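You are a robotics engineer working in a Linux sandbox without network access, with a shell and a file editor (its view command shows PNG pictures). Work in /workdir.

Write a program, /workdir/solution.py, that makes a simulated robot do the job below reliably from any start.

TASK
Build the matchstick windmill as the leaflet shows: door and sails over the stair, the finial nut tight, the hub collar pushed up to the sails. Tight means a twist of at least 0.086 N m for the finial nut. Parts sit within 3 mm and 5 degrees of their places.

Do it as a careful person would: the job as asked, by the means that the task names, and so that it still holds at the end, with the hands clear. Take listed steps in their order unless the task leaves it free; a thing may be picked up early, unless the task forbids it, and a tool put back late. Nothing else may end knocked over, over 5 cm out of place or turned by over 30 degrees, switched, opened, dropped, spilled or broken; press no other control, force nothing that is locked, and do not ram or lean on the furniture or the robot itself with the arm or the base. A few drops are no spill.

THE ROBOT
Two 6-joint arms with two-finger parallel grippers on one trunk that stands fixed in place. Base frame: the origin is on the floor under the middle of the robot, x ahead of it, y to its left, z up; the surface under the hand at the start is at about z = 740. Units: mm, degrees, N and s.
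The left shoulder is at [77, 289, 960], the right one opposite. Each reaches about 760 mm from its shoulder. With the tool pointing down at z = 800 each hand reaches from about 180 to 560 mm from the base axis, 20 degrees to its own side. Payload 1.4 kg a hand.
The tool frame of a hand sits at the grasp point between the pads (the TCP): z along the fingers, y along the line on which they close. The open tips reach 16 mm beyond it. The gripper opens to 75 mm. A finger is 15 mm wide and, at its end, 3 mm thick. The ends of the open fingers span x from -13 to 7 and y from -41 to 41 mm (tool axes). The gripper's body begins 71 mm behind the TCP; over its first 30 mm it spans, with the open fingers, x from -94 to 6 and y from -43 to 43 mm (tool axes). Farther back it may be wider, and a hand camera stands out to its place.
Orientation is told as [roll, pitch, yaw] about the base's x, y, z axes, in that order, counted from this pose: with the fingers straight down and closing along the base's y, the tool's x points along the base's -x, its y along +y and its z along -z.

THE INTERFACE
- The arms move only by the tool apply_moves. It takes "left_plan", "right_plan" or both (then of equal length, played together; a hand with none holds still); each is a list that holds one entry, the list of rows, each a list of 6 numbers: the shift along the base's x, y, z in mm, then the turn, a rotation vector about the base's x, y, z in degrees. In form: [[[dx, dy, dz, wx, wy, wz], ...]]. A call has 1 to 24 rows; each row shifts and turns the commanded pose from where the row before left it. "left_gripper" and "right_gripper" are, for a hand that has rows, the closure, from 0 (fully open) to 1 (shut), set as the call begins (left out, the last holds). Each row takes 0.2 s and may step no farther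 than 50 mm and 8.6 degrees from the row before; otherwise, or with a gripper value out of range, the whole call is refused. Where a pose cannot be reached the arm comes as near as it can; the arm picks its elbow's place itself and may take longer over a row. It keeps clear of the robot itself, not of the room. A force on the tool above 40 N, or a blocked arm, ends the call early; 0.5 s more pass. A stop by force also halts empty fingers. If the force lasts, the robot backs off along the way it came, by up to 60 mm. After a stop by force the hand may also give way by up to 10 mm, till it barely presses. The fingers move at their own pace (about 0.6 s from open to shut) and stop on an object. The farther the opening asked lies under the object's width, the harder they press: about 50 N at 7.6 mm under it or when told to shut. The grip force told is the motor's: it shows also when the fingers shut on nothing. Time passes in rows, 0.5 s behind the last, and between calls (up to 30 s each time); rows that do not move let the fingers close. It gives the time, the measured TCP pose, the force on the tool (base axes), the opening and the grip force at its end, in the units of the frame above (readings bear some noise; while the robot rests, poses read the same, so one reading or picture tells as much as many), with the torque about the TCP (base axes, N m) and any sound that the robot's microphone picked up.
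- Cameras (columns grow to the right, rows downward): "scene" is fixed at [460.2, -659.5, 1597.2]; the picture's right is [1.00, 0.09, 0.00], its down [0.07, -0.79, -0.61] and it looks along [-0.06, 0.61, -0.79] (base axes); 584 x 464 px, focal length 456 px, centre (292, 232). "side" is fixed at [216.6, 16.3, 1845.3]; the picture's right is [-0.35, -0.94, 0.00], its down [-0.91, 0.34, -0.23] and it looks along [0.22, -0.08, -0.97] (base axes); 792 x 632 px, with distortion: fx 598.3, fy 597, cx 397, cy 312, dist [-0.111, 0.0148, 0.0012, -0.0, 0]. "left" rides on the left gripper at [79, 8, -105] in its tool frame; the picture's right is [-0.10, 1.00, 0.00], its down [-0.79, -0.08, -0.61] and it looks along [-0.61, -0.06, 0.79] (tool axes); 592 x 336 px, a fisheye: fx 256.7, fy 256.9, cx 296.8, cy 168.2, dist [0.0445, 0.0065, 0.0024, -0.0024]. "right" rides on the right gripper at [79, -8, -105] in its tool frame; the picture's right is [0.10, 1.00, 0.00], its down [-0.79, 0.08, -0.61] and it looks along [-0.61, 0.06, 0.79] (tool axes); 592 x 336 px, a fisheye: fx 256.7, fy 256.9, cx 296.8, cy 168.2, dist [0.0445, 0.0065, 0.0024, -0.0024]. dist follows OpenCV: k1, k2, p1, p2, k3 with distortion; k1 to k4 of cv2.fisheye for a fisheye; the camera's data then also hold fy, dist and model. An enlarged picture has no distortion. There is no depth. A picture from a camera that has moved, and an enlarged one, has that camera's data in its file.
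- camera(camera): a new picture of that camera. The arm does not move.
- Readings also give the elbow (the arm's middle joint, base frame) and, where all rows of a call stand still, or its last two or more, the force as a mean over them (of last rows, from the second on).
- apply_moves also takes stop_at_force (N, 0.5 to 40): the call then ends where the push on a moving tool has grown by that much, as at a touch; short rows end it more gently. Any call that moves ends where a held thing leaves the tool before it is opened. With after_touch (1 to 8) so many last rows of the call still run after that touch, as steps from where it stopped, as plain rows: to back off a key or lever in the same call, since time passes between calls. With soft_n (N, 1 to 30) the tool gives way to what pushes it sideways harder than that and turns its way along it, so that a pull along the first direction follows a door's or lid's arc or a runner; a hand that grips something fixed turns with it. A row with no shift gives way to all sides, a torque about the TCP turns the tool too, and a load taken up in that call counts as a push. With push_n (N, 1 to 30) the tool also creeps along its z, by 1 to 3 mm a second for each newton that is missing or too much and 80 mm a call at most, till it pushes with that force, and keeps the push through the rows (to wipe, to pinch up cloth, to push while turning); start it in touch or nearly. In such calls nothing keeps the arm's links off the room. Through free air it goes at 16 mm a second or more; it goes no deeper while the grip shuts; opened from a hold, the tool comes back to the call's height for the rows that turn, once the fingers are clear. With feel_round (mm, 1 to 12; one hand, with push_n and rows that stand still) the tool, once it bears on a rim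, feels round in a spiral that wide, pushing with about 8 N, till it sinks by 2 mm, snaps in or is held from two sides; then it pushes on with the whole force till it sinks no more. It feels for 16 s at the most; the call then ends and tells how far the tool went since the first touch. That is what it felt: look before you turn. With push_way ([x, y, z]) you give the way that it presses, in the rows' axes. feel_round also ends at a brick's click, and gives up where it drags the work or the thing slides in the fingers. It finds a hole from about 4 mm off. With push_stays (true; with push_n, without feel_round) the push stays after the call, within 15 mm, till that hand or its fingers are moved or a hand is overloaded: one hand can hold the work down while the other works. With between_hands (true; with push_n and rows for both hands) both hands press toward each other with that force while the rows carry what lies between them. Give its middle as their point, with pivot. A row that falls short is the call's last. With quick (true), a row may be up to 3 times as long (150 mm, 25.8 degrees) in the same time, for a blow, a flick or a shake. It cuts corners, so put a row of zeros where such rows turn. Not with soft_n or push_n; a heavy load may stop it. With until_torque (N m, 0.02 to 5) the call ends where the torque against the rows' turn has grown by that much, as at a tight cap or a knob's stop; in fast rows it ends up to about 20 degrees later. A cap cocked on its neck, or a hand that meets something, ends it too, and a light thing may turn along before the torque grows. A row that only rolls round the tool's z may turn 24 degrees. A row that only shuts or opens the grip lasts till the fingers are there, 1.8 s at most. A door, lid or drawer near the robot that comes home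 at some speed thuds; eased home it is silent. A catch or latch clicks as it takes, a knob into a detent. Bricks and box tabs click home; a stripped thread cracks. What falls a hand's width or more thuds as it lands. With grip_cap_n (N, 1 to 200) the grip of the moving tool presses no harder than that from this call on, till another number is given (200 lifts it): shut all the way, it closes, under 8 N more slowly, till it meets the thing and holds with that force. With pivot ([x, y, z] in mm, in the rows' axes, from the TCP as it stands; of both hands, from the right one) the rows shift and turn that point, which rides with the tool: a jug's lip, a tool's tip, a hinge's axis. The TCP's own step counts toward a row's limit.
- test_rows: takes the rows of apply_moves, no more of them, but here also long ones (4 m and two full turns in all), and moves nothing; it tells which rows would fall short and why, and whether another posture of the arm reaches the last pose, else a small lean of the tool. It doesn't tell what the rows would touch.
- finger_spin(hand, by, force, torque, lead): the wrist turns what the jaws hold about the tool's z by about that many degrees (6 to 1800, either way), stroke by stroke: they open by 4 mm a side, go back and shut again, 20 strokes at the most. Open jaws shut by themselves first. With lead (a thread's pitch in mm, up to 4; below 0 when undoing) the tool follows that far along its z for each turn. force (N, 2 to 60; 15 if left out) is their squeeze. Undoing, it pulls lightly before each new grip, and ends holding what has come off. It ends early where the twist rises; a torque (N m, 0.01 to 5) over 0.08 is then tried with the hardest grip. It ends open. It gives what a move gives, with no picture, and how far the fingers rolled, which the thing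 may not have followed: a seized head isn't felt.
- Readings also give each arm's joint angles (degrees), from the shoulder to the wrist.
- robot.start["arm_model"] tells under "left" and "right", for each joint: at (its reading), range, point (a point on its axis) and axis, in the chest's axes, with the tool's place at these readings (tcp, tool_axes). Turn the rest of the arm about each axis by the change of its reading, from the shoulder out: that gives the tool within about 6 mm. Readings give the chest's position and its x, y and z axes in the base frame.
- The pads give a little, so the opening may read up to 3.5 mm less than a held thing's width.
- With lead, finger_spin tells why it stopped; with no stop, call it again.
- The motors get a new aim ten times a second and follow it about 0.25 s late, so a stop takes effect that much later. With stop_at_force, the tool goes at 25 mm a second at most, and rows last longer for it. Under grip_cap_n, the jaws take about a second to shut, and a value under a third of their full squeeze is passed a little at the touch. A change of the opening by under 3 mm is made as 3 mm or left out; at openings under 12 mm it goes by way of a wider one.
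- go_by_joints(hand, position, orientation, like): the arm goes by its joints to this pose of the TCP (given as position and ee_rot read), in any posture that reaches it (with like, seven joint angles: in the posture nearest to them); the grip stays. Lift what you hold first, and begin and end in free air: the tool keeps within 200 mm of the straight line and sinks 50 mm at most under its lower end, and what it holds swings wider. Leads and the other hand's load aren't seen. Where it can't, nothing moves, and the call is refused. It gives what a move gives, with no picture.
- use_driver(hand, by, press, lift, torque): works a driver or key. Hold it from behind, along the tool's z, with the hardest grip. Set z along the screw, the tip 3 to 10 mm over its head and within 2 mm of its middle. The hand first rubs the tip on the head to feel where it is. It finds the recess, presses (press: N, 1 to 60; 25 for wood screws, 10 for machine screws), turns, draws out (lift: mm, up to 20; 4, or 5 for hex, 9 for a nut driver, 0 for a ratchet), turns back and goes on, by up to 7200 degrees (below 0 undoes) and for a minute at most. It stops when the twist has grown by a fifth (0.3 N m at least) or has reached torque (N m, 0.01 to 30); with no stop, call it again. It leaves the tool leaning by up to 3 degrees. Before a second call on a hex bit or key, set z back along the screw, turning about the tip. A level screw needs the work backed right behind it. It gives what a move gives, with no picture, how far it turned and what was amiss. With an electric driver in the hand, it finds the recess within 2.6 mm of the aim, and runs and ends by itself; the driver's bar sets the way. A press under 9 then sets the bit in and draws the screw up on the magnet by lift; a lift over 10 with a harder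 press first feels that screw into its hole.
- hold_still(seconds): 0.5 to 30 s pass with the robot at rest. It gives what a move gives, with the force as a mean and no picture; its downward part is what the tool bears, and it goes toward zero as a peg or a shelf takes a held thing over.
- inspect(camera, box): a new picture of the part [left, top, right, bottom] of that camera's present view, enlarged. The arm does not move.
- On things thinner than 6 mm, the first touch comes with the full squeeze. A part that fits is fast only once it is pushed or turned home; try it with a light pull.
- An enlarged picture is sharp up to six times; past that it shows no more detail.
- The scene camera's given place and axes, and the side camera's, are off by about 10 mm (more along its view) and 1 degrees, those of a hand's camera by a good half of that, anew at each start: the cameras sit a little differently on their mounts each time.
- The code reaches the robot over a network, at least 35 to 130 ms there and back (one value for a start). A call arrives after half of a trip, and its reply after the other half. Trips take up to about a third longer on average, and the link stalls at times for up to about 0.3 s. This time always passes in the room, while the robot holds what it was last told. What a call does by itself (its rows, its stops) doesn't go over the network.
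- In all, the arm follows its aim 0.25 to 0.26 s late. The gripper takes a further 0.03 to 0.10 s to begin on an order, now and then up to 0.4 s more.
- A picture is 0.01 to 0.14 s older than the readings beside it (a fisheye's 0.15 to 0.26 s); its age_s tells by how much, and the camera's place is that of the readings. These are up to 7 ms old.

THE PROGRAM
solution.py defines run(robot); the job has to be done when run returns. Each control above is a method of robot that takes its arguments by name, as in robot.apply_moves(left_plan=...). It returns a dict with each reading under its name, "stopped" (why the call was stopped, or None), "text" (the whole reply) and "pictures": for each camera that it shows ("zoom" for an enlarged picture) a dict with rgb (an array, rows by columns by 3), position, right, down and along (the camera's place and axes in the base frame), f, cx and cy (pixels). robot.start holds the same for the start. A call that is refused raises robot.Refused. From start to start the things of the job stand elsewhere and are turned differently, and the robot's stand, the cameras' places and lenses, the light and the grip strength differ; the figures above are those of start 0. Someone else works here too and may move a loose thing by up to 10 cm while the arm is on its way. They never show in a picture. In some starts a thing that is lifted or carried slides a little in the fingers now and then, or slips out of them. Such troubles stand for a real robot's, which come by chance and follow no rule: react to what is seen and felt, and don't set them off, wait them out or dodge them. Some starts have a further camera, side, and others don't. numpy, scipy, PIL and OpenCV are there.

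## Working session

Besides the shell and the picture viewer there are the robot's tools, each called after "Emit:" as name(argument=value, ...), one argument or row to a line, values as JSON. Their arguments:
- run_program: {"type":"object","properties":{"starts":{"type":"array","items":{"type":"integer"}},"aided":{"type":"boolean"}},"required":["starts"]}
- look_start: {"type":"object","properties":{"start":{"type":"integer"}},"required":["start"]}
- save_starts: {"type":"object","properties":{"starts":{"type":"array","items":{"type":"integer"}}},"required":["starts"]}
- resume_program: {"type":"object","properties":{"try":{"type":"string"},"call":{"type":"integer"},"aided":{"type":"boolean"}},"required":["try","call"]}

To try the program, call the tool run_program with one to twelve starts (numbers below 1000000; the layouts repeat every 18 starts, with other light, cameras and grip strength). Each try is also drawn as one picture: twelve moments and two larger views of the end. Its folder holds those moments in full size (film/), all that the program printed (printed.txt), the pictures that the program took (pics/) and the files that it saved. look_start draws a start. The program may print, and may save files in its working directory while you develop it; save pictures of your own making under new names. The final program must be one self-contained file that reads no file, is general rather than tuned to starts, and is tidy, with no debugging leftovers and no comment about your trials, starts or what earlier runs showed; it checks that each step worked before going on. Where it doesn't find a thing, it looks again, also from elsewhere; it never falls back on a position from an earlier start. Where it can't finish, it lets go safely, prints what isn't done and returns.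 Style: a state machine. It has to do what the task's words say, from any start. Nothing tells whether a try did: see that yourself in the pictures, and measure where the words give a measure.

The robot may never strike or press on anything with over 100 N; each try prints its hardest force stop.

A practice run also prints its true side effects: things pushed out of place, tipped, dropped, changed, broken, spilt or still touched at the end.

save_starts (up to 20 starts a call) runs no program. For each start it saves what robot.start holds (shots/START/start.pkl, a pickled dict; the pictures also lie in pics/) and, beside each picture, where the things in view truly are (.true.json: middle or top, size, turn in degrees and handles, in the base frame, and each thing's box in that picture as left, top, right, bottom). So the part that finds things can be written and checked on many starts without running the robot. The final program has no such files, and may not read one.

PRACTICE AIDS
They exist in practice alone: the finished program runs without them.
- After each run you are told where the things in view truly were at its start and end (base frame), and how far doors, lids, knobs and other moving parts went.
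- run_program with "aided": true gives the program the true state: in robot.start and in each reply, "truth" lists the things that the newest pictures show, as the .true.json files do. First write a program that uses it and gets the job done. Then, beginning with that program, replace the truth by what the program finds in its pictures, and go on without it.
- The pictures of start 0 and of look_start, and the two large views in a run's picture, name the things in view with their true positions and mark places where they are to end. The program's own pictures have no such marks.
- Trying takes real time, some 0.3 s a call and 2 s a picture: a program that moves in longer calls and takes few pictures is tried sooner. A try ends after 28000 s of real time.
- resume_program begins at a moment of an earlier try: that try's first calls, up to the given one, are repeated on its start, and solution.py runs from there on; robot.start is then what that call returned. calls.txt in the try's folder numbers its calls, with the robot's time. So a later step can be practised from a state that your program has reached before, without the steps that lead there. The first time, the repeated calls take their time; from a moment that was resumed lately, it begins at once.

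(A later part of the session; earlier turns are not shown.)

```bash
cd /workdir; cat src/i_parts.py src/j_plan.py
```

```text
from h_scene import *

# ----------------------------------------------------------------------------
# The parts: how each can rest, how it can be held, and where it goes
# ----------------------------------------------------------------------------


def turns_about(axis, count):
    return list(pose(turn(axis, np.arange(count) * 2 * np.pi / count)))


ANYWHERE = (-200, 200)
LIFT = 34.0             # how far a part is lifted straight up
HOVER = 12.0            # how far a part waits before it meets its parent
PUSH_GAP = 4.0          # how far the finger tips wait before a part that they are going to push


class Grip:
    """Two faces that lie across y, and the turns that give the part's like pairs of faces.

    The pads should cover the faces, which span xs and zs, about the point best. The finger tips
    keep a margin inside x_room and z_room, on the sides that they point toward, and the fingers
    keep off the spans in the_way. They may open wider than the faces by any of spares.
    """

    def __init__(self, width, xs, zs, best, x_room=ANYWHERE, z_room=ANYWHERE, turns=(np.eye(4),),
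                 margins=(4, 2.5), cost=0, the_way=((0, 0), (0, 0)), spares=(16, 10, 6)):
        self.width, self.spans, self.best = width, np.array([xs, zs], float), np.array(best, float)
        self.room, self.turns, self.margins, self.cost = np.array([x_room, z_room]), turns, margins, cost
        self.the_way, self.spares = the_way, spares

    def placements(self):
        """For each way the fingers can point, the best tool poses and their costs."""
        def lattice(spans, step):
            return np.stack(np.meshgrid(*(np.arange(low + step / 2, high, step) for low, high in spans)),
                            -1).reshape(-1, 2)

        def under_finger(points):
            across, along = np.moveaxis(points, -1, 0)
            return (along < 0) & (along > -26) & (across < 6) & (across > 0.8 * along - 6.9)

        near = np.clip(self.spans, self.best[:, None] - 16, self.best[:, None] + 16)
        face, tips = lattice(near, 1.5), lattice(self.best[:, None] + [-12, 12], 1)
        obstacle = lattice(self.the_way, 0.5)
        for sign, angle in itertools.product((1, -1), range(0, 360, 10)):
            rot = aligning(Y, sign * Y) @ turn(Y, angle * DEG)
            axes = rot[::2, ::2]
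            covered, blocked = (under_finger((points - tips[:, None]) @ axes) for points in (face, obstacle))
            count = covered.sum(1) + 1e-6
            cost = 9 * np.exp(-count * 1.5 ** 2 / 60) + norm(covered @ face / count[:, None] - self.best) / 2.5
            corners = tips[:, None] + np.outer([-6.9, 6], axes[:, 0])
            inside = np.c_[corners.min(1) - self.room[:, 0], self.room[:, 1] - corners.max(1)]
            inside = inside[:, np.r_[-axes[:, 1], axes[:, 1]] > -0.1].min(1) - 100 * blocked.any(1)
            for k in {np.where(inside >= margin, cost, np.inf).argmin() for margin in self.margins}:
                if inside[k] >= min(self.margins) and count[k] * 1.5 ** 2 > 26:
                    tip = np.array([tips[k, 0], 0, tips[k, 1]])
                    yield pose(rot, tip - rot @ (0, 0, FINGER[0][0])), self.cost + cost[k]


class Grasp:
    """The tool's pose in a part's frame, the width it closes on, and how much less it is liked."""

    def __init__(self, tool, width, cost, openings):
        self.tool, self.width, self.cost, self.openings = tool, width, cost, openings


class Part(Body):
    """A part of the kit. It goes along way, over the last depth mm, to its seat on its parent.

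    Its mouth has to pass a tight place on its guide gate mm before the seat, and is then turned on
    by twist. From catch mm beyond the gate it stays on by itself. Once let go, it may fall short of
    its seat by leeway mm, which is more where a later step takes it home. A level part slides best
    if it lifts the front of its parent by rise degrees; it may be let go halt mm early, and then pushed.
    If it has a bore, only a close look along that axis tells how it is turned.
    """

    def __init__(self, name, solids, symmetries, grips, parent, seat, depth, way=-Z):
        super().__init__(Shape(solids), None)
        self.name, self.symmetries, self.grips = name, symmetries, grips
        self.parent, self.seat, self.depth, self.way = parent, seat, depth, way
        self.mouth, self.gate, self.twist = way * (self.shape.corners @ way).max(), depth, 0.0
        self.level = abs(way[2]) < 0.5
        self.guide, self.catch, self.leeway, self.rise = parent, 4.5 if self.level else 2, 1.8, 0.0
        self.holder, self.least_tilt, self.halt, self.bore = None, 15 * DEG, 0.0, None
        self.sighting, self.doubted, self.last_place, self.shunned = None, None, None, []
        self.in_holder = self.handled = self.built = False
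        self.skin = Skin(self.shape)
        shares = np.bincount(self.skin.sample_materials, minlength=STEEL)[:STEEL]
        self.colour = np.argmax(shares * np.where(np.arange(STEEL) == WOOD, 0.25, 1))
        self.showiness = self.skin.areas.mean() * np.mean(self.skin.materials < STEEL) * (2 + (self.colour != WOOD))
        self.rests = self.find_rests()
        self.ups = np.array([(rest @ s)[2, :3] for rest, _ in self.rests for s in symmetries])
        self.lookalikes = self.find_lookalikes()
        self.grasps = self.find_grasps()

    def find_rests(self):
        """The unlike ways to lie on a plane at height 0, each with the tilt that it can stand."""
        hulls = [ConvexHull(corners) for corners, material in self.shape.solids if material != DARK]
        mass = np.average([h.points.mean(0) for h in hulls], 0, [h.volume for h in hulls])
        corners, rests = np.vstack([h.points for h in hulls]), []
        for *down, offset in np.unique(ConvexHull(corners).equations.round(4), axis=0):
            rest = pose(aligning(down, -Z), (0, 0, -offset))
            rest[:2, 3] = -apply(rest, self.shape.centre)[:2]
            points, middle = apply(rest, corners), apply(rest, mass)
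            foot = ConvexHull(points[points[:, 2] < 0.3, :2], qhull_options="QJ").equations
            tilt = np.arctan2(-(foot[:, :2] @ middle[:2] + foot[:, 2]).max(), middle[2])
            alike = any((s[:3, :3] @ down) @ other[2, :3] < -0.98 for s in self.symmetries for other, _ in rests)
            if tilt > 1.8 * DEG and not alike:
                rests.append((rest, tilt))
        return sorted(rests, key=lambda r: -r[0][2, 2] - r[1] / 10)

    def find_lookalikes(self):
        """The turns that are no symmetries and yet leave the part looking much the same."""
        corners = max(self.shape.solids, key=lambda solid: ConvexHull(solid[0]).volume)[0]
        middles = [(corners.min(0) + corners.max(0)) / 2, self.shape.centre]
        found = [np.eye(4)]
        for axis, eighths in itertools.product((Z, X, Y), range(1, 8)):
            turns = [about(middle, turn(axis, eighths * 45 * DEG)) for middle in middles]
            offs = [np.abs(self.shape.distance(apply(turned, self.skin.samples))).mean() for turned in turns]
            turned = turns[np.argmin(offs)]
            if min(offs) < 0.085 * self.shape.radius and all(self.apart(turned, other)[1] > 20 for other in found):
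                found.append(turned)
        return found[1:]

    def apart(self, a, b):
        """By how many mm and degrees two poses differ, symmetries aside."""
        cosine = (np.einsum("sij,ij->s", np.array(self.symmetries)[:, :3, :3], a[:3, :3].T @ b[:3, :3]).max() - 1) / 2
        return norm(apply(a, self.shape.centre) - apply(b, self.shape.centre)), np.arccos(np.clip(cosine, -1, 1)) / DEG

    def tilt(self, at):
        """By how much a pose is off the nearest way to rest."""
        return np.arccos(min((self.ups @ at[2, :3]).max(), 1))

    def along_bore(self, sights):
        """How nearly some lines of sight run along the bore, from 0 to 1."""
        return 1 if self.bore is None else np.abs(unit(sights) @ self.pose[:3, :3] @ self.bore)

    def turned(self, poses, vectors):
        """A stack of poses, each turned about the part's middle by a rotation vector."""
        centres = apply(poses, self.shape.centre[None])[:, 0]
        rots = Rotation.from_rotvec(vectors).as_matrix() @ poses[:, :3, :3]
        return pose(rots, centres - rots @ self.shape.centre)

    def find_grasps(self):
        """All ways to put the pads on the gripping places without the hand meeting the part."""
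        grasps, itself = [], [Body(self.shape, np.eye(4))]
        for grip in self.grips:
            tools, costs = (np.array(a) for a in zip(*grip.placements()))

            def fits(opening, backs, room):
                balls, ways = gripper_balls(opening), [grip.turns[0] @ tools @ shift(0, 0, -back) for back in backs]
                return np.min([clearance(apply(way, balls[:, :3]), balls[:, 3], itself, 3) for way in ways], 0) > room

            openings = [min(grip.width + spare, FULL_OPENING) for spare in grip.spares]
            opened = np.transpose([fits(opening, (0, 8, 16, 28), 0.25) for opening in openings])
            for k in np.flatnonzero(fits(grip.width + 2.5, (0,), 0.1) & opened.any(1)):
                wide = list(itertools.compress(openings, opened[k]))
                grasps += [Grasp(turned @ tools[k], grip.width, costs[k], wide) for turned in grip.turns]
        return grasps

    def pushes(self):
        """Ways to put the finger tips before a level part: shut at the shaft's end, or else astride the shaft."""
        opening = 0.0 if self.guide is self.parent else 15.5
        face, tip = shift((self.shape.low[0] - PUSH_GAP) * X), shift(-FINGER[0][1], 0, -FINGER[0][0])
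        return [Grasp(face @ rolled @ pose(tool_axes(0, lean * DEG)) @ tip, opening, 0, [opening])
                for rolled in turns_about(X, 16) for lean in (48, 58, 68)]

    def forget(self):
        if self.pose is not None:
            self.last_place = self.centre
        self.pose, self.sighting, self.in_holder, self.built = None, None, False, False

    def goal(self, short=0.0):
        """The pose that falls short of the seat by so much."""
        return self.parent.pose @ shift(-short * self.way) @ self.seat

    def place(self):
        """The pose in a mill that is built without any play."""
        return (self.parent.place() if isinstance(self.parent, Part) else self.parent.pose) @ self.seat

    def miss(self, at):
        """How far a pose falls short of the seat, and how far its mouth lies beside the way there."""
        off = (apply(at, self.mouth) - apply(self.goal(), self.mouth)) @ self.parent.pose[:3, :3]
        return -off @ self.way, norm(np.cross(off, self.way))

    def skew(self):
        """The motion by which the guide is off its seat on the parent."""
        return np.eye(4) if self.guide is self.parent else self.guide.pose @ inv(self.guide.goal())

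    def entered(self, at):
        """How far the mouth has got beyond the gate."""
        return self.gate - self.miss(inv(self.skew()) @ at)[0]

    def astray(self, at):
        """How far the mouth lies beside the guide's opening."""
        return self.miss(inv(self.skew()) @ at)[1]

    def is_on_guide(self):
        """Whether the mouth has met a guide that is loose in its own seat."""
        return self.guide is not self.parent and self.is_at_seat(self.pose) and self.entered(self.pose) > -1

    def sticks(self):
        """Whether the part clings to its guide and has drawn that out."""
        return self.is_on_guide() and self.guide.miss(self.guide.pose)[0] > 3

    def is_caught(self):
        return self.pose is not None and self.is_at_seat(self.pose) and self.entered(self.pose) > self.catch

    def is_seated(self):
        return self.is_caught() and self.miss(self.pose)[0] < self.leeway

    def is_at_seat(self, at):
        """Whether a pose lies on the last stretch of the way to the seat."""
        short, aside = self.miss(inv(self.skew()) @ at) if self.guide.built else (np.inf, np.inf)
        return -6 < short < self.depth + 6 and aside < 8

    def lift(self, at):
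        """The motion that takes the part from a pose into free air: off its seat, or else straight up."""
        if self.is_at_seat(at):
            return self.goal(self.depth + HOVER) @ inv(self.goal(self.miss(at)[0]))
        return shift(LIFT * Z)


def make_parts(ground):
    """The parts in the leaflet's order."""
    once, square, eighths = turns_about(Z, 1), turns_about(Z, 4), turns_about(Z, 8)[:4]

    def by_peg(z, cost):
        return Grip(16, (-8, 8), (z, z + 10), (0, z + 5), z_room=(z, 200), turns=square[:2], cost=cost)

    def by_wall(width):
        half = 0.207 * width
        return Grip(width - 2, (-half, half), (0, 30), (0, 18), (-half - 4, half + 4), (0, 200), eighths, (8,))

    def tier(name, width, band, parent, height):
        return Part(name, tier_solids(width, band), square, [by_wall(width), by_peg(30, 3)],
                    parent, shift(0, 0, height), 11)

    def sail(name, colour, seat, depth):
        blades = [end @ pose(turn(Z, 90 * DEG)) for end in turns_about(X, 2)]
        grips = [Grip(5, (21.3, 65.9), (-11.8, 11.8), (y, 0), (18, 200), (-11.8, 11.8), blades, (4, 13), cost)
                 for y, cost in ((35, 0), (52, 1))]
        grips.append(Grip(23.5, (-3.5, 3.5), (-11.7, 11.7), (0, 0), (-3.5, 3.5), turns=[pose(turn(X, 90 * DEG))],
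                          margins=(1.5, -0.6), cost=3))
        grips.append(Grip(23.5, (-3.5, 3.5), (2, 11.7), (0, 7), (-3.5, 3.5), turns=turns_about(X, 2),
                          margins=(-0.6,), cost=8, the_way=((-3, 3), (-2.75, 2.75)), spares=(6,)))
        part = Part(name, sail_solids(colour), [a @ b for a in turns_about(X, 2) for b in turns_about(Z, 2)],
                    grips, head, shaft.seat @ seat, depth, X)
        part.lookalikes += [shift(0, -10.6, 0), shift(0, 10.6, 0)]
        return part

    stair = Part("stair", stair_solids(), once, [Grip(24, (-4, 16), (0, 13), (7, 7), z_room=(0, 200), margins=(4, 2))],
                 ground, shift(-38, 0, 12), 7)
    door = Part("door tier", door_tier_solids(), once, [by_wall(60), by_peg(30, 3)], ground, shift(TOWER_ON_GROUND), 11)
    wide = tier("wide tier", 55, RED, door, 30)
    by_boss = Grip(49, (-10, 10), (5, 18), (0, 12), z_room=(5, 200), turns=eighths)
    gallery = Part("gallery", gallery_solids(), square, [by_boss, by_peg(18, 2)], wide, shift(0, 0, 30), 11)
    medium = tier("medium tier", 49, BLUE, gallery, 18)
    narrow = tier("narrow tier", 44, GREEN, medium, 30)
    by_sides = Grip(40, (-30, 45), (0, 26), (2, 15), z_room=(0, 200), margins=(6,))
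    by_top = Grip(15, (-7.5, 7.5), (26, 34), (0, 30), z_room=(26, 200), turns=square[1:2], margins=(1.5,), cost=5)
    by_height = Grip(26, (12, 45), (-20, 20), (22, 0), z_room=(-20, 20), turns=[pose(turn(X, 90 * DEG), (0, 0, 13))],
                     margins=(6,), cost=2, the_way=((-10, 10), (-10, 10)))
    head = Part("head", head_solids(), once, [by_sides, by_top, by_height], narrow, shift(0, 0, 30), 11)
< truncated lines 265-282 >
...vane.least_tilt = 7 * DEG
    roof.gate, vane.catch, shaft.catch, shaft.rise, collar.catch = 22.5, 5, 7.5, 1.5, 6
    nut.twist, nut.catch, nut.leeway = -70 * DEG, 1.5, 8
    shaft.leeway, red.leeway, blue.leeway, collar.leeway = 2.5, 2.5, 2.5, 1.3
    red.guide = blue.guide = collar.guide = shaft
    collar.halt, collar.bore = 4.0, X
    vane.holder, blue.holder = shift(60, -365, 0), pose(turn(X, 90 * DEG), (-100, -275, 66))
    return [stair, door, wide, gallery, medium, narrow, head, roof, nut, vane, shaft, red, blue, collar]
from i_parts import *

# ----------------------------------------------------------------------------
# Planning: with which hand and grasp a part gets to its seat, if need be by way of the mat
# ----------------------------------------------------------------------------

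BACK_OFF = 42.0         # how far along the fingers a hand stands off before and after a grasp
REGRASP_COST = 14.0
NEIGHBOURHOOD = 60.0    # how near another part has to be to hinder a grasp
HANDY_DISTANCE = 400.0  # how far ahead of the robot a part is easiest to take


def alike(tools, tool):
    return norm(gaps(tools, tool[None]) * [1, 1, 1, 40, 40, 40]) < 12


class Move:
    """One carry of a part: the hand, the grasp, its opening at both ends, and the part's pose there."""

    def __init__(self, part, hand, grasp, openings, source, target, final):
        self.part, self.hand, self.grasp = part, hand, grasp
        self.source, self.target, self.final = source, target, final
        self.pick_opening, self.leave_opening = openings


class Place:
    """A pose at which a part may be taken or left, the motions made there, and how much less it is liked.

    The fingers may come askew by a rotation; as they close, they turn the part.
    """

    def __init__(self, at, motions=(shift(LIFT / 2 * Z), shift(LIFT * Z)), cost=0.0, seat=False, askew=None,
                 grasps=True):
        self.pose, self.motions, self.cost = at, np.array(motions), cost
        self.seat, self.askew, self.grasps = seat, askew, grasps

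    def tools(self, grasped):
        """The tool's poses for one or more grasps, given in the part's frame."""
        tools = self.pose @ grasped
        return tools if self.askew is None else about((tools @ shift(PAD))[..., :3, 3], self.askew) @ tools


class Planner:
    """Weighs every grasp of a part, by either hand, at the places where it may be taken or left."""

    def __init__(self, scene, part, unheeded=(), grasps=None):
        self.scene, self.part, self.unheeded = scene, part, [part, *unheeded]
        self.holder = next((hand for hand in scene.hands if hand.load), None)
        self.grasps = list(grasps or part.grasps)
        if self.holder:
            load = self.holder.load
            self.grasps.append(Grasp(inv(load.pose), load.grasp.width, 0, load.grasp.openings))
        self.tools = np.array([grasp.tool for grasp in self.grasps])
        self.costs = np.array([grasp.cost for grasp in self.grasps], float)
        self.checked, self.cost, self.legs = {}, np.inf, []

    def reach_costs(self, place):
        """By hand and grasp, the cost of the arm's posture at the part, in the motions, and backed off."""
        tools = place.tools(self.tools)
        usable = np.flatnonzero((tools[:, 2, 2] < 0.45) & place.grasps)
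        tools, costs = tools[usable], np.full((2, len(tools)), np.inf)
        if not len(usable):
            return costs
        ends = np.stack([tools, tools @ shift(0, 0, -BACK_OFF)] + [motion @ tools for motion in place.motions[1:]])
        joints = np.stack([hand.model.joints(ends, rounds=0) for hand in self.scene.hands], -3)
        least, stretch = slack(joints).min(0), np.maximum(90 - joints[0, ..., 2] / DEG, 0)
        flatness = np.maximum(np.arccos(np.clip(-tools[:, 2, 2], -1, 1)) / DEG - 45, 0)
        swing = np.maximum(np.abs(joints[0, ..., 4] / DEG - 90) - 50, 0)
        cost = ((np.maximum(20 - least, 0) / 7) ** 2
                + ((flatness / 25) ** 2 + (stretch / 20) ** 2 + (swing / 14) ** 2) * (2.8 if place.seat else 1))
        for h, hand in enumerate(self.scene.hands):
            free = np.flatnonzero(least[h] > 5)
            if len(free):
                room = body_room(hand.side, joints[:, h, free]).min(0)
                cramped = (np.maximum((40 if place.seat else 22) - room, 0) / 5.5) ** 2
                costs[h, usable[free]] = np.where(room > 2, cost[h, free] + cramped + place.cost, np.inf)
        return costs

    def room(self, hand, grasp, place):
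        """The cost of what stands round a grasp, and the opening to come or go with."""
        tool, best = place.tools(grasp.tool), (np.inf, None)
        needed, wanted = (-1.0, -1.0) if self.holder and grasp is self.grasps[-1] else (0.0, 1.2)
        options = dict(without=self.unheeded, enough=8, brush=5, flare=0.06 * place.seat)
        ways = np.array([tool @ shift(0, 0, -back) for back in (0, 12, 26, BACK_OFF)])
        shut = self.scene.room(hand, np.array([tool, *(place.motions @ tool)]), grasp.width, **options).min()
        for opening in grasp.openings if shut > needed else ():
            least = min(shut, self.scene.room(hand, ways, opening, **options).min())
            if place.askew is not None:
                balls = gripper_balls(opening)
                least = min(least, clearance(apply(ways, balls[:, :3]), balls[:, 3], [self.part], 8).min())
            cost = (8 - least) ** 2 / 10 + (16 - min(opening - grasp.width, 16)) / 4 + 25 * (least < wanted)
            if least > needed and cost < best[0]:
                best = cost, opening
            if least > min(4, shut - 0.1) or least < -6:
                break
        return best

    def sources(self):
        """The ways to take the part where it is: squarely, or askew if it lies free on the table."""
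        part = self.part
        lift = part.lift(part.pose)[:3, 3]
        places = [Place(part.pose, (shift(lift / 2), shift(lift)))]
        if part.pose[2, 3] < MAT_HEIGHT + 30 and not part.in_holder and not part.is_at_seat(part.pose):
            widths = np.array([grasp.width for grasp in self.grasps])
            places += [Place(part.pose, cost=abs(angle) / 2.5, askew=turn(Z, angle * DEG),
                             grasps=(widths < 20) | (abs(angle) < 15)) for angle in (-20, -10, 10, 20)]
            thin = widths < 8
            hinge = np.cross(Z, (part.pose @ self.tools[thin.argmax()])[:3, 1])
            places += [Place(part.pose, cost=abs(angle) / 1.5, askew=turn(unit(hinge), angle * DEG), grasps=thin)
                       for angle in (-12, 12) if thin.any() and norm(hinge) > 0.9]
        return places

    def goals(self):
        part = self.part
        goal = part.goal(part.halt)
        motions = [part.goal(share * (part.depth + HOVER)) @ inv(goal) for share in (0.5, 1)]
        if part.twist:
            motions += [about(goal[:3, 3], turn(Z, share * part.twist)) for share in (0.5, 1)]
        return [Place(goal @ s, motions, seat=True) for s in part.symmetries]

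    def free_points(self):
        """Points on the mat with room for the part, spread over the board and thickest where both hands reach."""
        part, board = self.part, self.scene.board
        half = BOARD_SIZE / 2 - min(part.shape.radius, 45) - 8
        points = apply(board.pose, [(x, y, 0) for x in np.linspace(-half[0], half[0], 9)
                                    for y in np.linspace(-half[1], half[1], 31)])
        column = points[:, None] + np.outer([5, 25, 50], Z)
        room = clearance(column, np.zeros(3), self.scene.obstacles([part]), 130) - part.shape.radius
        wanted, chosen = self.scene.next_part(), []
        if wanted is not part and wanted.pose is not None:
            kept_free = wanted.shape.radius + part.shape.radius + 2 * NEIGHBOURHOOD
            room = np.minimum(room, norm(points - wanted.centre) - kept_free)
        for k in np.argsort(norm((points[:, :2] - [HANDY_DISTANCE, 0]) / [10, 16]) - np.minimum(room, 30)):
            if room[k] > 6 and all(norm(points[k] - other) > 60 + abs(other[1]) / 8 for other in chosen):
                chosen.append(points[k])
        return chosen[:13]

    def clear_of_floor(self, rest):
        """By grasp, whether the hand keeps off a plane on which the part rests."""
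        tools, lowest = rest @ self.tools, np.zeros(len(self.tools))
        openings = np.array([grasp.openings[-1] for grasp in self.grasps])
        for opening in set(openings):
            balls, own = gripper_balls(opening), openings == opening
            lowest[own] = (apply(tools[own], balls[:, :3])[..., 2] - balls[:, 3]).min(1)
        return lowest > -3.5

    def spots(self, usable):
        """Places where the part could be left on the mat for another grasp, if it comes by a usable one."""
        part, points, spots = self.part, self.free_points(), []
        for rest, tilt in part.rests:
            sides = {tuple((rest @ s)[2, :3].round(2) + 0): rest @ s for s in part.symmetries}
            sides = sorted(((side, self.clear_of_floor(side)) for side in sides.values()),
                           key=lambda option: -(option[1] & usable).sum())
            for k, (side, clear) in enumerate(sides[:2] if tilt > part.least_tilt else ()):
                if k == 0 or (clear & usable).any():
                    spots += [Place(pose(turn(Z, yaw * DEG), point) @ side, grasps=clear,
                                    cost=(max(20 - tilt / DEG, 0) / 6) ** 2)
                              for point in points for yaw in range(0, 360, 30)]
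        return spots

    def to_seat(self):
        """The first move of the cheapest way to the seat."""
        return self.plan([Place(None)] if self.holder else self.sources(), self.goals(), 3)

    def to_mat(self):
        """The move that takes the part to a free place on the mat."""
        usable = (np.arange(len(self.tools)) == len(self.part.grasps)) | (self.holder is None)
        return self.plan([Place(None)] if self.holder else self.sources(), self.spots(usable), 0)

    def cost_of(self, way):
        with contextlib.suppress(NoWay):
            way(self)
        return self.cost

    def hindrance(self):
        """A loose part nearby that is worth moving aside before this one is taken, or None."""
        scene, part = self.scene, self.part
        best, least = None, self.cost_of(Planner.to_seat) - REGRASP_COST
        reach = part.shape.radius + NEIGHBOURHOOD * (1 if least < 25 else 3)
        near = [other for other in scene.parts if other is not part and not other.built and other.pose is not None
                and norm(other.centre - part.centre) < reach + other.shape.radius]
        for other in near:
            cost = Planner(scene, part, [other]).cost_of(Planner.to_seat) if least > 4 else np.inf
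            if cost < least:
                cost += Planner(scene, other).cost_of(Planner.to_mat) / 2
            if cost < least:
                best, least = other, cost
        if least == np.inf and near and Planner(scene, part, near).cost_of(Planner.to_seat) < least:
            movable = [other for other in near if Planner(scene, other).cost_of(Planner.to_mat) < least]
            best = min(movable, key=lambda other: norm(other.centre - part.centre), default=None)
        return best

    def in_place(self, motions):
        """A grasp by which the part can be given some motions where it is."""
        place = Place(self.part.pose, motions)
        return self.plan([place], [place], 0)

    def plan(self, sources, goals, regrasps):
        hands, places = self.scene.hands, sources + goals
        table = np.array([np.full((2, len(self.tools)), np.inf) if place.pose is None else self.reach_costs(place)
                          for place in places])
        if self.holder:
            table[0, hands.index(self.holder), -1] = 0
            self.checked[0, hands.index(self.holder), len(self.tools) - 1] = None
        for hand, grasp, tool in self.part.shunned:
            table[:, hands.index(hand), alike(self.tools, grasp.tool)] += 3
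            for k, place in enumerate(places):
                if place.pose is not None:
                    table[k, hands.index(hand), alike(place.tools(self.tools), tool)] += 3

        def check(k, h, g):
            """Adds the cost of the room round a grasp, once; tells whether that was new."""
            if (k, h, g) in self.checked:
                return False
            cost, self.checked[k, h, g] = self.room(hands[h], self.grasps[g], places[k])
            table[k, h, g] += cost
            return cost > 0

        for allowed in sorted({0, regrasps}):
            if allowed:
                for k, h, g in zip(*np.nonzero(np.isfinite(table[:1]))):
                    check(k, h, g)
                spots = self.spots(np.isfinite(table[0]).any(0))
                table, places = np.array([*table, *map(self.reach_costs, spots)]), places + spots
            while True:
                self.cost, self.legs = self.cheapest(table, len(sources), len(sources + goals), allowed)
                if not any([check(k, h, g) for ends, h, g in self.legs for k in ends]):
                    break
            if self.cost < REGRASP_COST + 6:
                break
        if not self.legs:
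            raise NoWay(f"no hand can take the {self.part.name} to its place")
        (first, last), h, g = self.legs[0]
        source = None if places[first].pose is None else places[first].tools(self.tools[g]) @ inv(self.tools[g])
        return Move(self.part, hands[h], self.grasps[g], (self.checked[first, h, g], self.checked[last, h, g]),
                    source, places[last].pose, places[last].seat)

    def cheapest(self, table, goals, spots, regrasps):
        """The least cost from a source to a goal, and the carries: their two places, hand and grasp.

        The table's rows are sources, from goals on goals, and from spots on spots.
        """
        flat = table.reshape(len(table), -1)
        live = np.flatnonzero(np.isfinite(flat[goals:]).any(0))
        flat, own = flat[:, live], np.tile(self.costs, table.shape[1])[live]
        onward = np.full(len(table), np.inf)
        onward[goals:spots], stages = 0, []
        for _ in range(regrasps + 1 if len(live) else 0):
            ends = (flat + onward[:, None]).argmin(0)
            totals = flat + (flat[ends, np.arange(len(ends))] + onward[ends] + own)
            stages.append((ends, totals.argmin(1)))
            onward[spots:] = totals[spots:].min(1) + REGRASP_COST
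        if not stages or not np.isfinite(totals[:goals].min()):
            return np.inf, []
        legs, place = [], totals[:goals].min(1).argmin()
        for ends, choices in stages[::-1]:
            choice = choices[place]
            legs.append(((place, ends[choice]), *divmod(live[choice], len(self.costs))))
            place = ends[choice]
            if place < spots:
                break
        return totals[:goals].min(), legs
```

```bash
cd /workdir; cat src/k_find.py
```

```text
from j_plan import *

# ----------------------------------------------------------------------------
# Finding loose parts: guess poses from the colours, then fit them to the edges
# ----------------------------------------------------------------------------

LEVEL = spread([3, 3, 0.3], [0.3, 0.3, 6])
LEANING = spread(3, 8)
# The middles of the patches, on a hand's own side of the board, in which it looks the table over.
PATCHES = [(110, 85), (-110, 85), (-110, 255), (110, 255), (110, 425), (-110, 425)]


class Missing(Trouble):
    """A part is not where it was thought to be."""

    def __init__(self, part):
        super().__init__(f"the {part.name} is not where it was")
        part.forget()


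class Elsewhere(Trouble):
    """A part is seen, but lies otherwise than was thought."""


class Unseen(Trouble):
    """The pictures do not show a part well enough."""


class Evidence:
    """For each pixel of a view, how much likelier it shows each material than the empty table."""

    def __init__(self, view, board, known, backdrop):
        self.view = view
        rgb = view.plain(view.target)
        costs = costs_of(cv2.GaussianBlur(rgb, (0, 0), 1.0)[::2, ::2])
        empty = np.minimum(costs[..., [MAT, TABLE, BLACK]].min(2), 3)
        uv = 2.0 * np.stack(np.indices(empty.shape)[::-1], -1).reshape(-1, 2)
        materials = view.cast(uv, [board])[1].reshape(empty.shape)
        self.mat, rim = materials == MAT, cv2.dilate(np.uint8(materials == RIM), np.ones((3, 3))) > 0
        empty[rim] = np.minimum(empty[rim], costs[rim][:, [RIM, BEECH, WOOD]].min(1))
        self.odds = np.clip(empty[..., None] - costs[..., :BEECH], -2.5, 2.5).astype(np.float16)
        self.odds[..., STEEL:] = np.maximum(self.odds[..., STEEL:], -1) + 0.3
        least = costs[..., :STEEL].min(2, keepdims=True)
        self.colours = ((costs[..., :STEEL] < least + 0.5) & (least < empty[..., None] - 1)
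                        & ~view.covered(backdrop)[::2, ::2, None])
        self.free = np.ones(empty.shape, bool)
        self.cover(view.screens + list(known))

    def cover(self, bodies):
        mask = cv2.dilate(self.view.covered(bodies).astype(np.uint8), np.ones((7, 7)))
        self.free = self.free & (mask[::2, ::2] == 0)

    def look_up(self, points, materials):
        """The odds of materials at points in the camera's frame, and whether the picture tells anything there."""
        view = self.view
        uv = points[..., :2] / points[..., 2:] * view.f + view.middle
        u, v = np.moveaxis(np.clip(uv / 2 + 0.5, 0, np.array(self.free.shape[::-1]) - 1).astype(int), -1, 0)
        behind_board = self.mat[v, u] & (points @ view.pose[2, :3] + view.pose[2, 3] < MAT_HEIGHT - 1)
        return self.odds[v, u, materials], view.shows(uv, 0) & self.free[v, u] & ~behind_board

    def nearness(self, depth):
        """How much larger an area at some depth shows than at the view's target."""
        return np.clip(self.view.local(self.view.target)[2] / depth, 0.7, 1.4) ** 2

    def weigh(self, skin, poses):
        """For a stack of poses, roughly: the odds summed over the part's area, and the share of it in view."""
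        view, out = self.view, np.zeros((2, len(poses)))
        near = np.flatnonzero(view.shows(view.project(poses[:, :3, 3]), -90) & (view.local(poses[:, :3, 3])[:, 2] > 30))
        if len(near):
            local = (inv(view.pose) @ poses[near]).astype(np.float32)
            ways = ((local[:, None, :3, 3] @ local[:, :3, :3])[:, 0] @ skin.WAYS.T).argmax(1)
            points = apply(local, skin.points[ways])
            odds, seen = self.look_up(points, skin.materials[ways])
            areas = skin.areas[ways] * self.nearness(points[..., 2].mean(1))
            out[:, near] = (seen * odds).mean(1, dtype=float) * areas, seen.mean(1)
        return out

    def weigh_closely(self, body):
        """The odds summed over the area that a body covers, and that area, in square mm."""
        view, step = self.view, max(0.6, body.shape.radius / 50)
        scale = view.f / max(view.local(body.centre)[2], 30)
        corners = np.clip(view.project(apply(body.pose, body.shape.corners)), 0, view.size)
        uv = np.stack(np.meshgrid(*(np.arange(low, high, step * scale) for low, high in
                                    zip(corners.min(0), corners.max(0)))), -1).reshape(-1, 2)
        depth, materials = view.cast(uv, [body])[:2]
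        hit = materials != OTHER
        odds, seen = self.look_up(view.rays(uv[hit]) @ view.pose[:3, :3] * depth[hit, None], materials[hit])
        return np.array([odds[seen].sum(dtype=float), seen.sum()]) * step ** 2 * self.nearness(view.f / scale)


class Sighting:
    """A part fitted to some views, and how well the colours and the edges bear that out."""

    def __init__(self, part, at, doubt, evidence, others, reach, start=None):
        fit = fit_shape(part.shape, at, doubt, [e.view for e in evidence], others, reach, start)
        odds, area = sum(e.weigh_closely(Body(part.shape, fit.pose)) for e in evidence)
        self.pose, self.doubt, self.share = fit.pose, fit.doubt, fit.share
        self.evidence, self.colour = [copy.copy(e) for e in evidence], odds / (area + 1)
        self.merit = odds / 100 + 0.1 * fit.count * (2 - 1 / max(fit.share, 0.05))
        self.good = self.share > 0.45 and self.colour > 0.2 and fit.count > 12
        self.sharp = self.share > (0.58 if self.colour > -0.8 else 0.7) and fit.count > 30
        self.lead = np.inf

    def sights(self):
        return np.array([unit(self.pose[:3, 3] - e.view.pose[:3, 3]) for e in self.evidence])


class Finder:
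    """Finds where the loose parts lie."""

    def __init__(self, scene):
        self.scene, self.random = scene, scene.random

    def evidence(self, view, part=None):
        scene = self.scene
        known = scene.bodies([scene.board, part]) + scene.presumed([part])
        return Evidence(view, scene.board, known, [scene.surroundings])

    def floor(self, points):
        """The height of the table, the board, the cleats or the ground under some points."""
        local = points[..., :2] - self.scene.board.pose[:2, 3]
        on_board = (np.abs(local) < BOARD_SIZE / 2).all(-1)
        beyond = np.abs(local - GROUND_ON_BOARD[:2, 3]) - GROUND_SIZE[:2] / 2
        on_cleat = (beyond.max(-1) < 10) & (beyond.min(-1) < -10)
        raised = np.where(beyond.max(-1) < 0, GROUND_SIZE[2], 8 * on_cleat)
        return MAT_HEIGHT + BOARD_THICKNESS * (on_board - 1.0) + raised

    def settle(self, part, poses):
        """Lets poses down onto what lies under them, and tells where that is flat; there the part lies level."""
        outline = np.vstack([part.shape.corners, part.skin.samples[:60]])
        flat = np.ptp(self.floor(apply(poses, outline)), axis=1) == 0
        up = (poses[:, :3, :3] @ part.ups[(poses[:, 2, :3] @ part.ups.T).argmax(1)][..., None])[..., 0]
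        tilt = np.arccos(np.clip(up[:, 2], -1, 1))
        poses = part.turned(poses, unit(np.cross(up, Z)) * (tilt * (flat | (tilt < 4 * DEG)))[:, None])
        points = apply(poses, outline)
        poses[:, 2, 3] += (self.floor(points) - points[..., 2]).max(1)
        return poses, flat

    def traces(self, part, evidence):
        """The lines of sight, as eyes and rays, to pixels of the part's most telling colour."""
        eyes, rays, board = [], [], self.scene.board.pose[:3, 3]
        for e in evidence:
            mask = e.free & e.colours[..., part.colour]
            uv = 2.0 * np.argwhere(cv2.erode(mask.astype(np.uint8), np.ones((2, 2))))[:, ::-1]
            uv = uv[(np.abs(e.view.on_plane(uv, MAT_HEIGHT) - board)[:, :2] < BOARD_SIZE / 2 + [130, 200]).all(1)]
            rays.append(e.view.rays(uv))
            eyes.append(np.tile(e.view.pose[:3, 3], (len(uv), 1)))
        return np.vstack(eyes), np.vstack(rays)

    def guesses(self, part, eyes, rays):
        """For each line of sight, a chance pose in which it would meet that colour on the part."""
        random, count, board = self.random, len(rays), self.scene.board.pose[:3, 3]
        spots = meet_level(eyes, rays, MAT_HEIGHT + 10)
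        rests = np.array([rest for rest, _ in part.rests])
        rests = rests[np.maximum(random.integers(-len(rests) // 3, len(rests), count), 0)]
        poses = pose(turn(Z, random.uniform(0, 2 * np.pi, count)), spots) @ rests
        beyond = np.abs(spots - board)[:, :2] - BOARD_SIZE / 2
        outward = np.eye(3)[beyond.argmax(1)] * np.sign(spots - board)
        tilt = random.uniform(-25, 40, count).clip(0) * DEG * (np.abs(beyond.max(1)) < part.shape.radius + 10)
        poses = part.turned(poses, np.cross(Z, outward) * tilt[:, None])
        own = random.choice(part.skin.samples[part.skin.sample_materials == part.colour], count)
        for _ in range(2):
            points = apply(self.settle(part, poses)[0], own[:, None])[:, 0]
            poses[:, :3, 3] += meet_level(eyes, rays, points[:, 2:]) - points
        return self.settle(part, poses)[0]

    def scores(self, part, evidence, poses):
        odds, shown = sum(e.weigh(part.skin, poses) for e in evidence)
        inside = self.scene.surroundings.shape.distance(poses[:, :3, 3] - self.scene.board.pose[:3, 3]) < -8
        return np.where(inside, -np.inf, odds / np.maximum(shown, 1))

    def likeliest(self, part, evidence, poses):
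        """Improves guesses by the colours alone, and gives the best few that are turned unlike."""
        for width in (1, 0.7, 0.5, 0.35, 0.25, 0.15, 0):
            scores, best = self.scores(part, evidence, poses), []
            for k in np.argsort(-scores)[:300]:
                if len(best) < 7 and all(part.apart(poses[k], poses[b])[1] > 30 for b in best):
                    best.append(k)
            if width:
                steps = self.random.normal(size=(len(best) * 40, 6)) * width
                steps *= self.random.uniform(0.2, 1.2, (len(steps), 1))
                steps *= np.r_[[0.2 * part.shape.radius] * 3, 10 * DEG, 10 * DEG, 20 * DEG]
                tries = shift(steps[:, :3]) @ part.turned(np.repeat(poses[best], 40, 0), steps[:, 3:])
                poses = np.vstack([poses[best], self.settle(part, tries)[0]])
        return [poses[k] for k in best if scores[k] > 0.7 * scores[best[0]] > 0][:4]

    def shown(self, part, at, evidence):
        return np.array([e.weigh(part.skin, at[None])[1, 0] for e in evidence])

    def showing(self, part, at, evidence):
        """The few views that show most of a part at a pose."""
        shown = self.shown(part, at, evidence)
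        return [evidence[k] for k in np.argsort(-shown)[:5] if shown[k] > 0.3]

    def sight_resting(self, part, at, evidence):
        poses, flat = self.settle(part, at[None])
        return Sighting(part, poses[0], LEVEL if flat[0] else LEANING, evidence, self.scene.bodies([part]), 4)

    def best_of(self, part, sightings):
        """The best of some sightings, with its lead over those that are turned otherwise."""
        best = max(sightings, key=lambda s: s.merit)
        rivals = [s.merit for s in sightings if part.apart(s.pose, best.pose)[1] > 20]
        best.lead = best.merit - max(rivals, default=-np.inf)
        return best

    def sight_leaning(self, part, at, evidence):
        return Sighting(part, at, LEANING, evidence, self.scene.bodies([part]), 4)

    def propped(self, part, sighting):
        """A sighting in which the part leans on something unknown, if that fits clearly better."""
        best, hinges = sighting, 9 * DEG * turn(Z, np.arange(6) * 60 * DEG)[:, 0]
        while best.share < 0.75:
            poses = np.vstack([best.pose[None], part.turned(np.array([best.pose] * len(hinges)), hinges)])
            lowest = apply(poses, part.shape.corners)[..., 2].min(1)
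            poses[:, 2, 3] += lowest[0] - lowest
            better = max((self.sight_leaning(part, at, best.evidence) for at in poses), key=lambda s: s.merit)
            if better.merit < best.merit or better.share < best.share + 0.06:
                break
            best = better
        return best if best.share > max(0.55, sighting.share + 0.15) else sighting

    def rivals(self, part, sighting):
        """The sightings of the ways to lie that look much like this one."""
        poses, level = [sighting.pose @ turned for turned in part.lookalikes], part.tilt(sighting.pose) < 2 * DEG
        sight, steepest = self.sight_resting if level else self.sight_leaning, max(part.tilt(sighting.pose), 14 * DEG)
        return [sight(part, at, sighting.evidence) for at in poses if part.tilt(at) < steepest + 4 * DEG]

    def identify(self, part, evidence, near=None):
        """The best sighting of a part in some views, if need be only near a point; None if it is not there."""
        eyes, rays = self.traces(part, evidence)
        if near is not None:
            close = norm(np.cross(near - eyes, rays)) < part.shape.radius + 10
            eyes, rays = eyes[close], rays[close]
        spots = meet_level(eyes, rays, MAT_HEIGHT + 10)
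        for _ in range(5):
            if len(rays) < 12:
                break
            _, cell, crowd = np.unique(spots[:, :2] // 30, axis=0, return_inverse=True, return_counts=True)
            chance = 1 / (crowd[cell.ravel()] + 40.0)
            picked = self.random.choice(len(rays), 700, p=chance / chance.sum())
            poses = self.guesses(part, eyes[picked], rays[picked])
            likeliest = spots[picked[self.scores(part, evidence, poses).argmax()]]
            close = norm(spots - likeliest) < max(part.shape.radius, 30)
            picked = self.random.choice(np.flatnonzero(close), 600)
            poses = self.likeliest(part, evidence, self.guesses(part, eyes[picked], rays[picked]))
            if poses and (showing := self.showing(part, poses[0], evidence)):
                found = [self.sight_resting(part, at, showing) for at in poses]
                best = self.best_of(part, found)
                if best.colour > 0.6 and (part.handled or near is not None):
                    best = self.propped(part, best)
                    found = [best] + [s for s in found if part.apart(s.pose, best.pose)[1] > 20]
                if best.share > 0.35:
                    best = self.best_of(part, found + self.rivals(part, best))
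                if best.good or best.sharp and near is not None:
                    return best
            eyes, rays, spots = eyes[~close], rays[~close], spots[~close]
        return None

    def record(self, part, sighting):
        part.pose, part.sighting = sighting.pose, sighting
        part.in_holder = part.holder is not None and part.apart(part.pose, self.scene.board.pose @ part.holder)[0] < 4
        note('seen', part, sighting)  #dev

    def record_all(self, views, wanted=None):
        """Notes every part that is not yet known and shows in some views, the showiest first."""
        evidence = [self.evidence(view, wanted) for view in views]
        order = [part for part in self.scene.parts if part.holder is None or part is wanted]
        for part in 2 * sorted(order, key=lambda part: -part.showiness):
            if part.pose is None and (sighting := self.identify(part, evidence)):
                self.record(part, sighting)
                for e in evidence:
                    e.cover([part])

    def look_in_holder(self, part):
        """Looks from both sides whether a part stands in its holder."""
        scene, evidence = self.scene, []
        held = Body(part.shape, scene.board.pose @ part.holder)
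        hand = scene.hands[int(held.centre[1] < 150)]
        scene.park(scene.other(hand))
        for swing in np.radians([45, -35] + self.random.uniform(-10, 10, 2)):
            with contextlib.suppress(NoWay):
                sight = turn(Z, swing) @ (0.75, 0, -0.66)
                view = scene.look_along(hand, held.centre, part.shape.radius + 30, sight, 300)
                evidence.append(self.evidence(view, part))
                sighting = Sighting(part, held.pose, spread(1, 2), evidence, scene.bodies([part]), 3)
                note('holder', sighting.share, sighting.colour)  #dev
                seen = sighting.good or sighting.sharp and sighting.colour > 0
                if seen and part.apart(sighting.pose, held.pose)[0] < 3:
                    self.record(part, sighting)

    def view_of_patch(self, hand, point, swing=0.0):
        self.scene.park(self.scene.other(hand))
        return self.scene.look_along(hand, point, 150, turn(Z, hand.bearing(point) + swing) @ (0.6, 0, -0.8))

    def survey(self, swing=0.0):
        """Looks the whole table over."""
        views = []
        for hand, (x, y) in itertools.product(self.scene.hands, PATCHES):
            with contextlib.suppress(NoWay):
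                views.append(self.view_of_patch(hand, apply(self.scene.board.pose, (x, y * hand.side, 0)), swing))
        self.record_all(views)

    def search(self, part):
        """Looks for a part round where it was last and then all over the table, from changing directions."""
        scene = self.scene
        if part.holder is not None:
            self.look_in_holder(part)
            part.last_place = (scene.board.pose @ part.holder)[:3, 3]
        points = apply(scene.board.pose, [(x, y * side, 0) for side in (1, -1) for x, y in PATCHES])
        swings, looks, views = np.radians([0, 50, -50] + self.random.uniform(-10, 10, 3)), [], []
        if part.last_place is not None:
            points = points[np.argsort(norm(points - part.last_place))]
            looks = [(swing, np.r_[part.last_place[:2], MAT_HEIGHT]) for swing in swings]
        for swing, point in looks + list(itertools.product(swings, points)):
            if part.pose is None:
                with contextlib.suppress(NoWay):
                    views = views[-3:] + [self.view_of_patch(scene.hands[int(point[1] < 200 * swing)], point, swing)]
                    self.record_all(views, part)
        if part.pose is None:
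            raise Unseen(f"the {part.name} is not to be found")

    def is_clear(self, part):
        """Whether the views so far leave no doubt how a part lies."""
        sighting = part.sighting
        if sighting is None or part.in_holder:
            return True
        sights, plain = sighting.sights(), part.tilt(part.pose) < 2 * DEG and not part.handled
        close = np.array([e.view.f > 4 * e.view.local(part.centre)[2] for e in sighting.evidence])
        return (sighting.lead > (2 if plain else 5) and self.shown(part, part.pose, sighting.evidence).max() > 0.7
                and (plain or (sights @ sights.T).min() < np.cos(25 * DEG))
                and (part.bore is None or (close & (part.along_bore(sights) > 0.6)).any()))

    def view_from_elsewhere(self, part):
        """A close view of a part from a direction unlike those from which it has been seen."""
        scene, options = self.scene, []
        for hand in scene.hands:
            tools, sights = scene.viewpoints(hand, part.centre, (230, 300, 380))
            ways = unit(sights)
            costs = (4 * (ways @ part.sighting.sights().T).max(1) + norm(sights) / 300 + 3 * (ways[:, 2] + 0.6) ** 2
                     + 20 * np.maximum(ways[:, 2] + 0.4, 0) + 20 * np.maximum(0.75 - part.along_bore(ways), 0))
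            options.append((np.sort(costs)[:8].mean() if len(costs) else np.inf, hand, tools, costs))
        for _, hand, tools, costs in sorted(options, key=lambda option: option[0]):
            with contextlib.suppress(NoWay):
                scene.park(scene.other(hand))
                scene.go_to_best(hand, tools, costs, apply(part.pose, part.skin.samples[:12]), [part])
                return scene.look(hand, part.centre, part.shape.radius + 35)
        raise NoWay(f"no camera gets a view of the {part.name}")

    def sight_again(self, part, evidence):
        """A sighting of a part where it is known to lie, or None."""
        kept = (self.sight_resting if part.tilt(part.pose) < 2 * DEG else self.sight_leaning)(part, part.pose, evidence)
        best = self.best_of(part, [kept] + self.rivals(part, kept))
        return best if best.good or best.sharp else None

    def examine(self, part):
        """Looks at a part from further directions until it is clear how it lies."""
        missed = False
        for _ in range(3):
            if not self.is_clear(part):
                new = self.evidence(self.view_from_elsewhere(part), part)
                stayed = new.weigh(part.skin, part.pose[None])[0, 0] > 0
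                evidence = [new] + part.sighting.evidence[:4 * stayed]
                sighting = self.identify(part, evidence, part.centre) or stayed and self.sight_again(part, evidence)
                if sighting:
                    self.record(part, sighting)
                elif missed:
                    raise Missing(part)
                else:
                    missed = True
                    self.scene.poor_eyes.append(new.view.pose[:3, 3])

    def reconcile(self, hand, part, found):
        """Deals with a part that a hand's camera shows away from its known pose.

        The first time, the part is taken to have moved. If other views have put it back since, it is the hand
        that is not where it was thought to be.
        """
        off, doubted = part.centre - apply(found.pose, part.shape.centre), part.doubted
        if doubted is None or norm(off) > 25 or np.greater(part.apart(doubted, part.pose), (4, 10)).any():
            part.doubted = part.pose
            self.record(part, found)
            raise Elsewhere(f"the {part.name} lies otherwise than was thought")
        note('reconciled', off)  #dev
        part.doubted = None
        hand.model.correct(hand.q, hand.play, shift(off) @ found.evidence[0].view.tool)

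    def confirm(self, hand, part):
        """Checks and refines a loose part's pose from where a hand is, if the camera has a view of it."""
        evidence = [self.evidence(self.scene.look(hand, part.centre, part.shape.radius + 25), part)]
        doubt = spread(1, 2) if part.in_holder else LEVEL / 3 if part.tilt(part.pose) < 2 * DEG else spread(1.5, 3)
        sighting = Sighting(part, part.pose, doubt, evidence, self.scene.bodies([part]), 4)
        note('confirm', part, sighting)  #dev
        if self.shown(part, part.pose, evidence)[0] < 0.15:
            return

        def is_near(found):
            return np.less(part.apart(found.pose, part.pose), (5, 12)).all()

        if not (is_near(sighting) and (sighting.sharp or sighting.share > (0.35 if part.in_holder else 0.5)
                                       and sighting.colour > 0.2)):
            found = self.identify(part, evidence)
            if found and not is_near(found):
                return self.reconcile(hand, part, found)
            if not found and not (is_near(sighting) and sighting.share > 0.42 and sighting.colour > -0.5):
                raise Missing(part)
            sighting = sighting if sighting.share > 0.35 and is_near(sighting) else found
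        part.pose = sighting.pose
        if part.bore is not None and part.sighting is None:
            part.sighting, sighting.lead = sighting, 0

    def sight_load(self, hand, views, thorough=False):
        """Finds how a part sits in a hand, also after it has slid or turned between the pads."""
        part, tool = hand.load.part, views[0].tool
        evidence, others = [self.evidence(view, part) for view in views], self.scene.bodies([part])
        doubt = oriented(spread([2.5, 0.5, 2.5], [1.2, 5, 1.2]), tool)

        def sight(at, slack=1):
            return Sighting(part, at, carried(doubt * slack, at[:3, 3] - tool[:3, 3]), evidence, others, 3)

        def departure(poses):
            return norm(gaps(poses @ inv(hand.load.pose), tool[None]) * [1, 1, 1, 30, 30, 30]) / 4

        found = [sight(tool @ hand.load.pose)]
        if found[0].share < 0.6 or not found[0].good:
            slides = np.stack(np.meshgrid(range(-15, 16, 3), 0, range(-15, 22, 3)), -1).reshape(-1, 3)
            poses = (tool @ pose(turn(Y, np.arange(-48, 49, 6) * DEG)[:, None], slides)
                     @ hand.load.pose).reshape(-1, 4, 4)
            scores = sum(e.weigh(part.skin, poses)[0] for e in evidence) / 100 - departure(poses)
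            for _ in range(4):
                best = poses[scores.argmax()]
                found.append(sight(best, 4))
                scores[norm(gaps(poses, best[None]) * [1, 1, 1, 30, 30, 30]) < 7] = -np.inf
        best = max(found, key=lambda s: s.merit - departure(s.pose[None])[0])
        if thorough:
            rival = max([sight(best.pose @ turned) for turned in part.lookalikes] + [best], key=lambda s: s.merit)
            best = rival if rival.merit > best.merit + 2 and rival.share > 0.58 else best
        note('load', part, best, tool @ hand.load.pose, len(found))  #dev
        if not best.sharp and (best.share < 0.35 or best.colour < 0):
            raise Unseen(f"the {part.name} is not seen in the hand")
        hand.load.pose = inv(tool) @ best.pose
```

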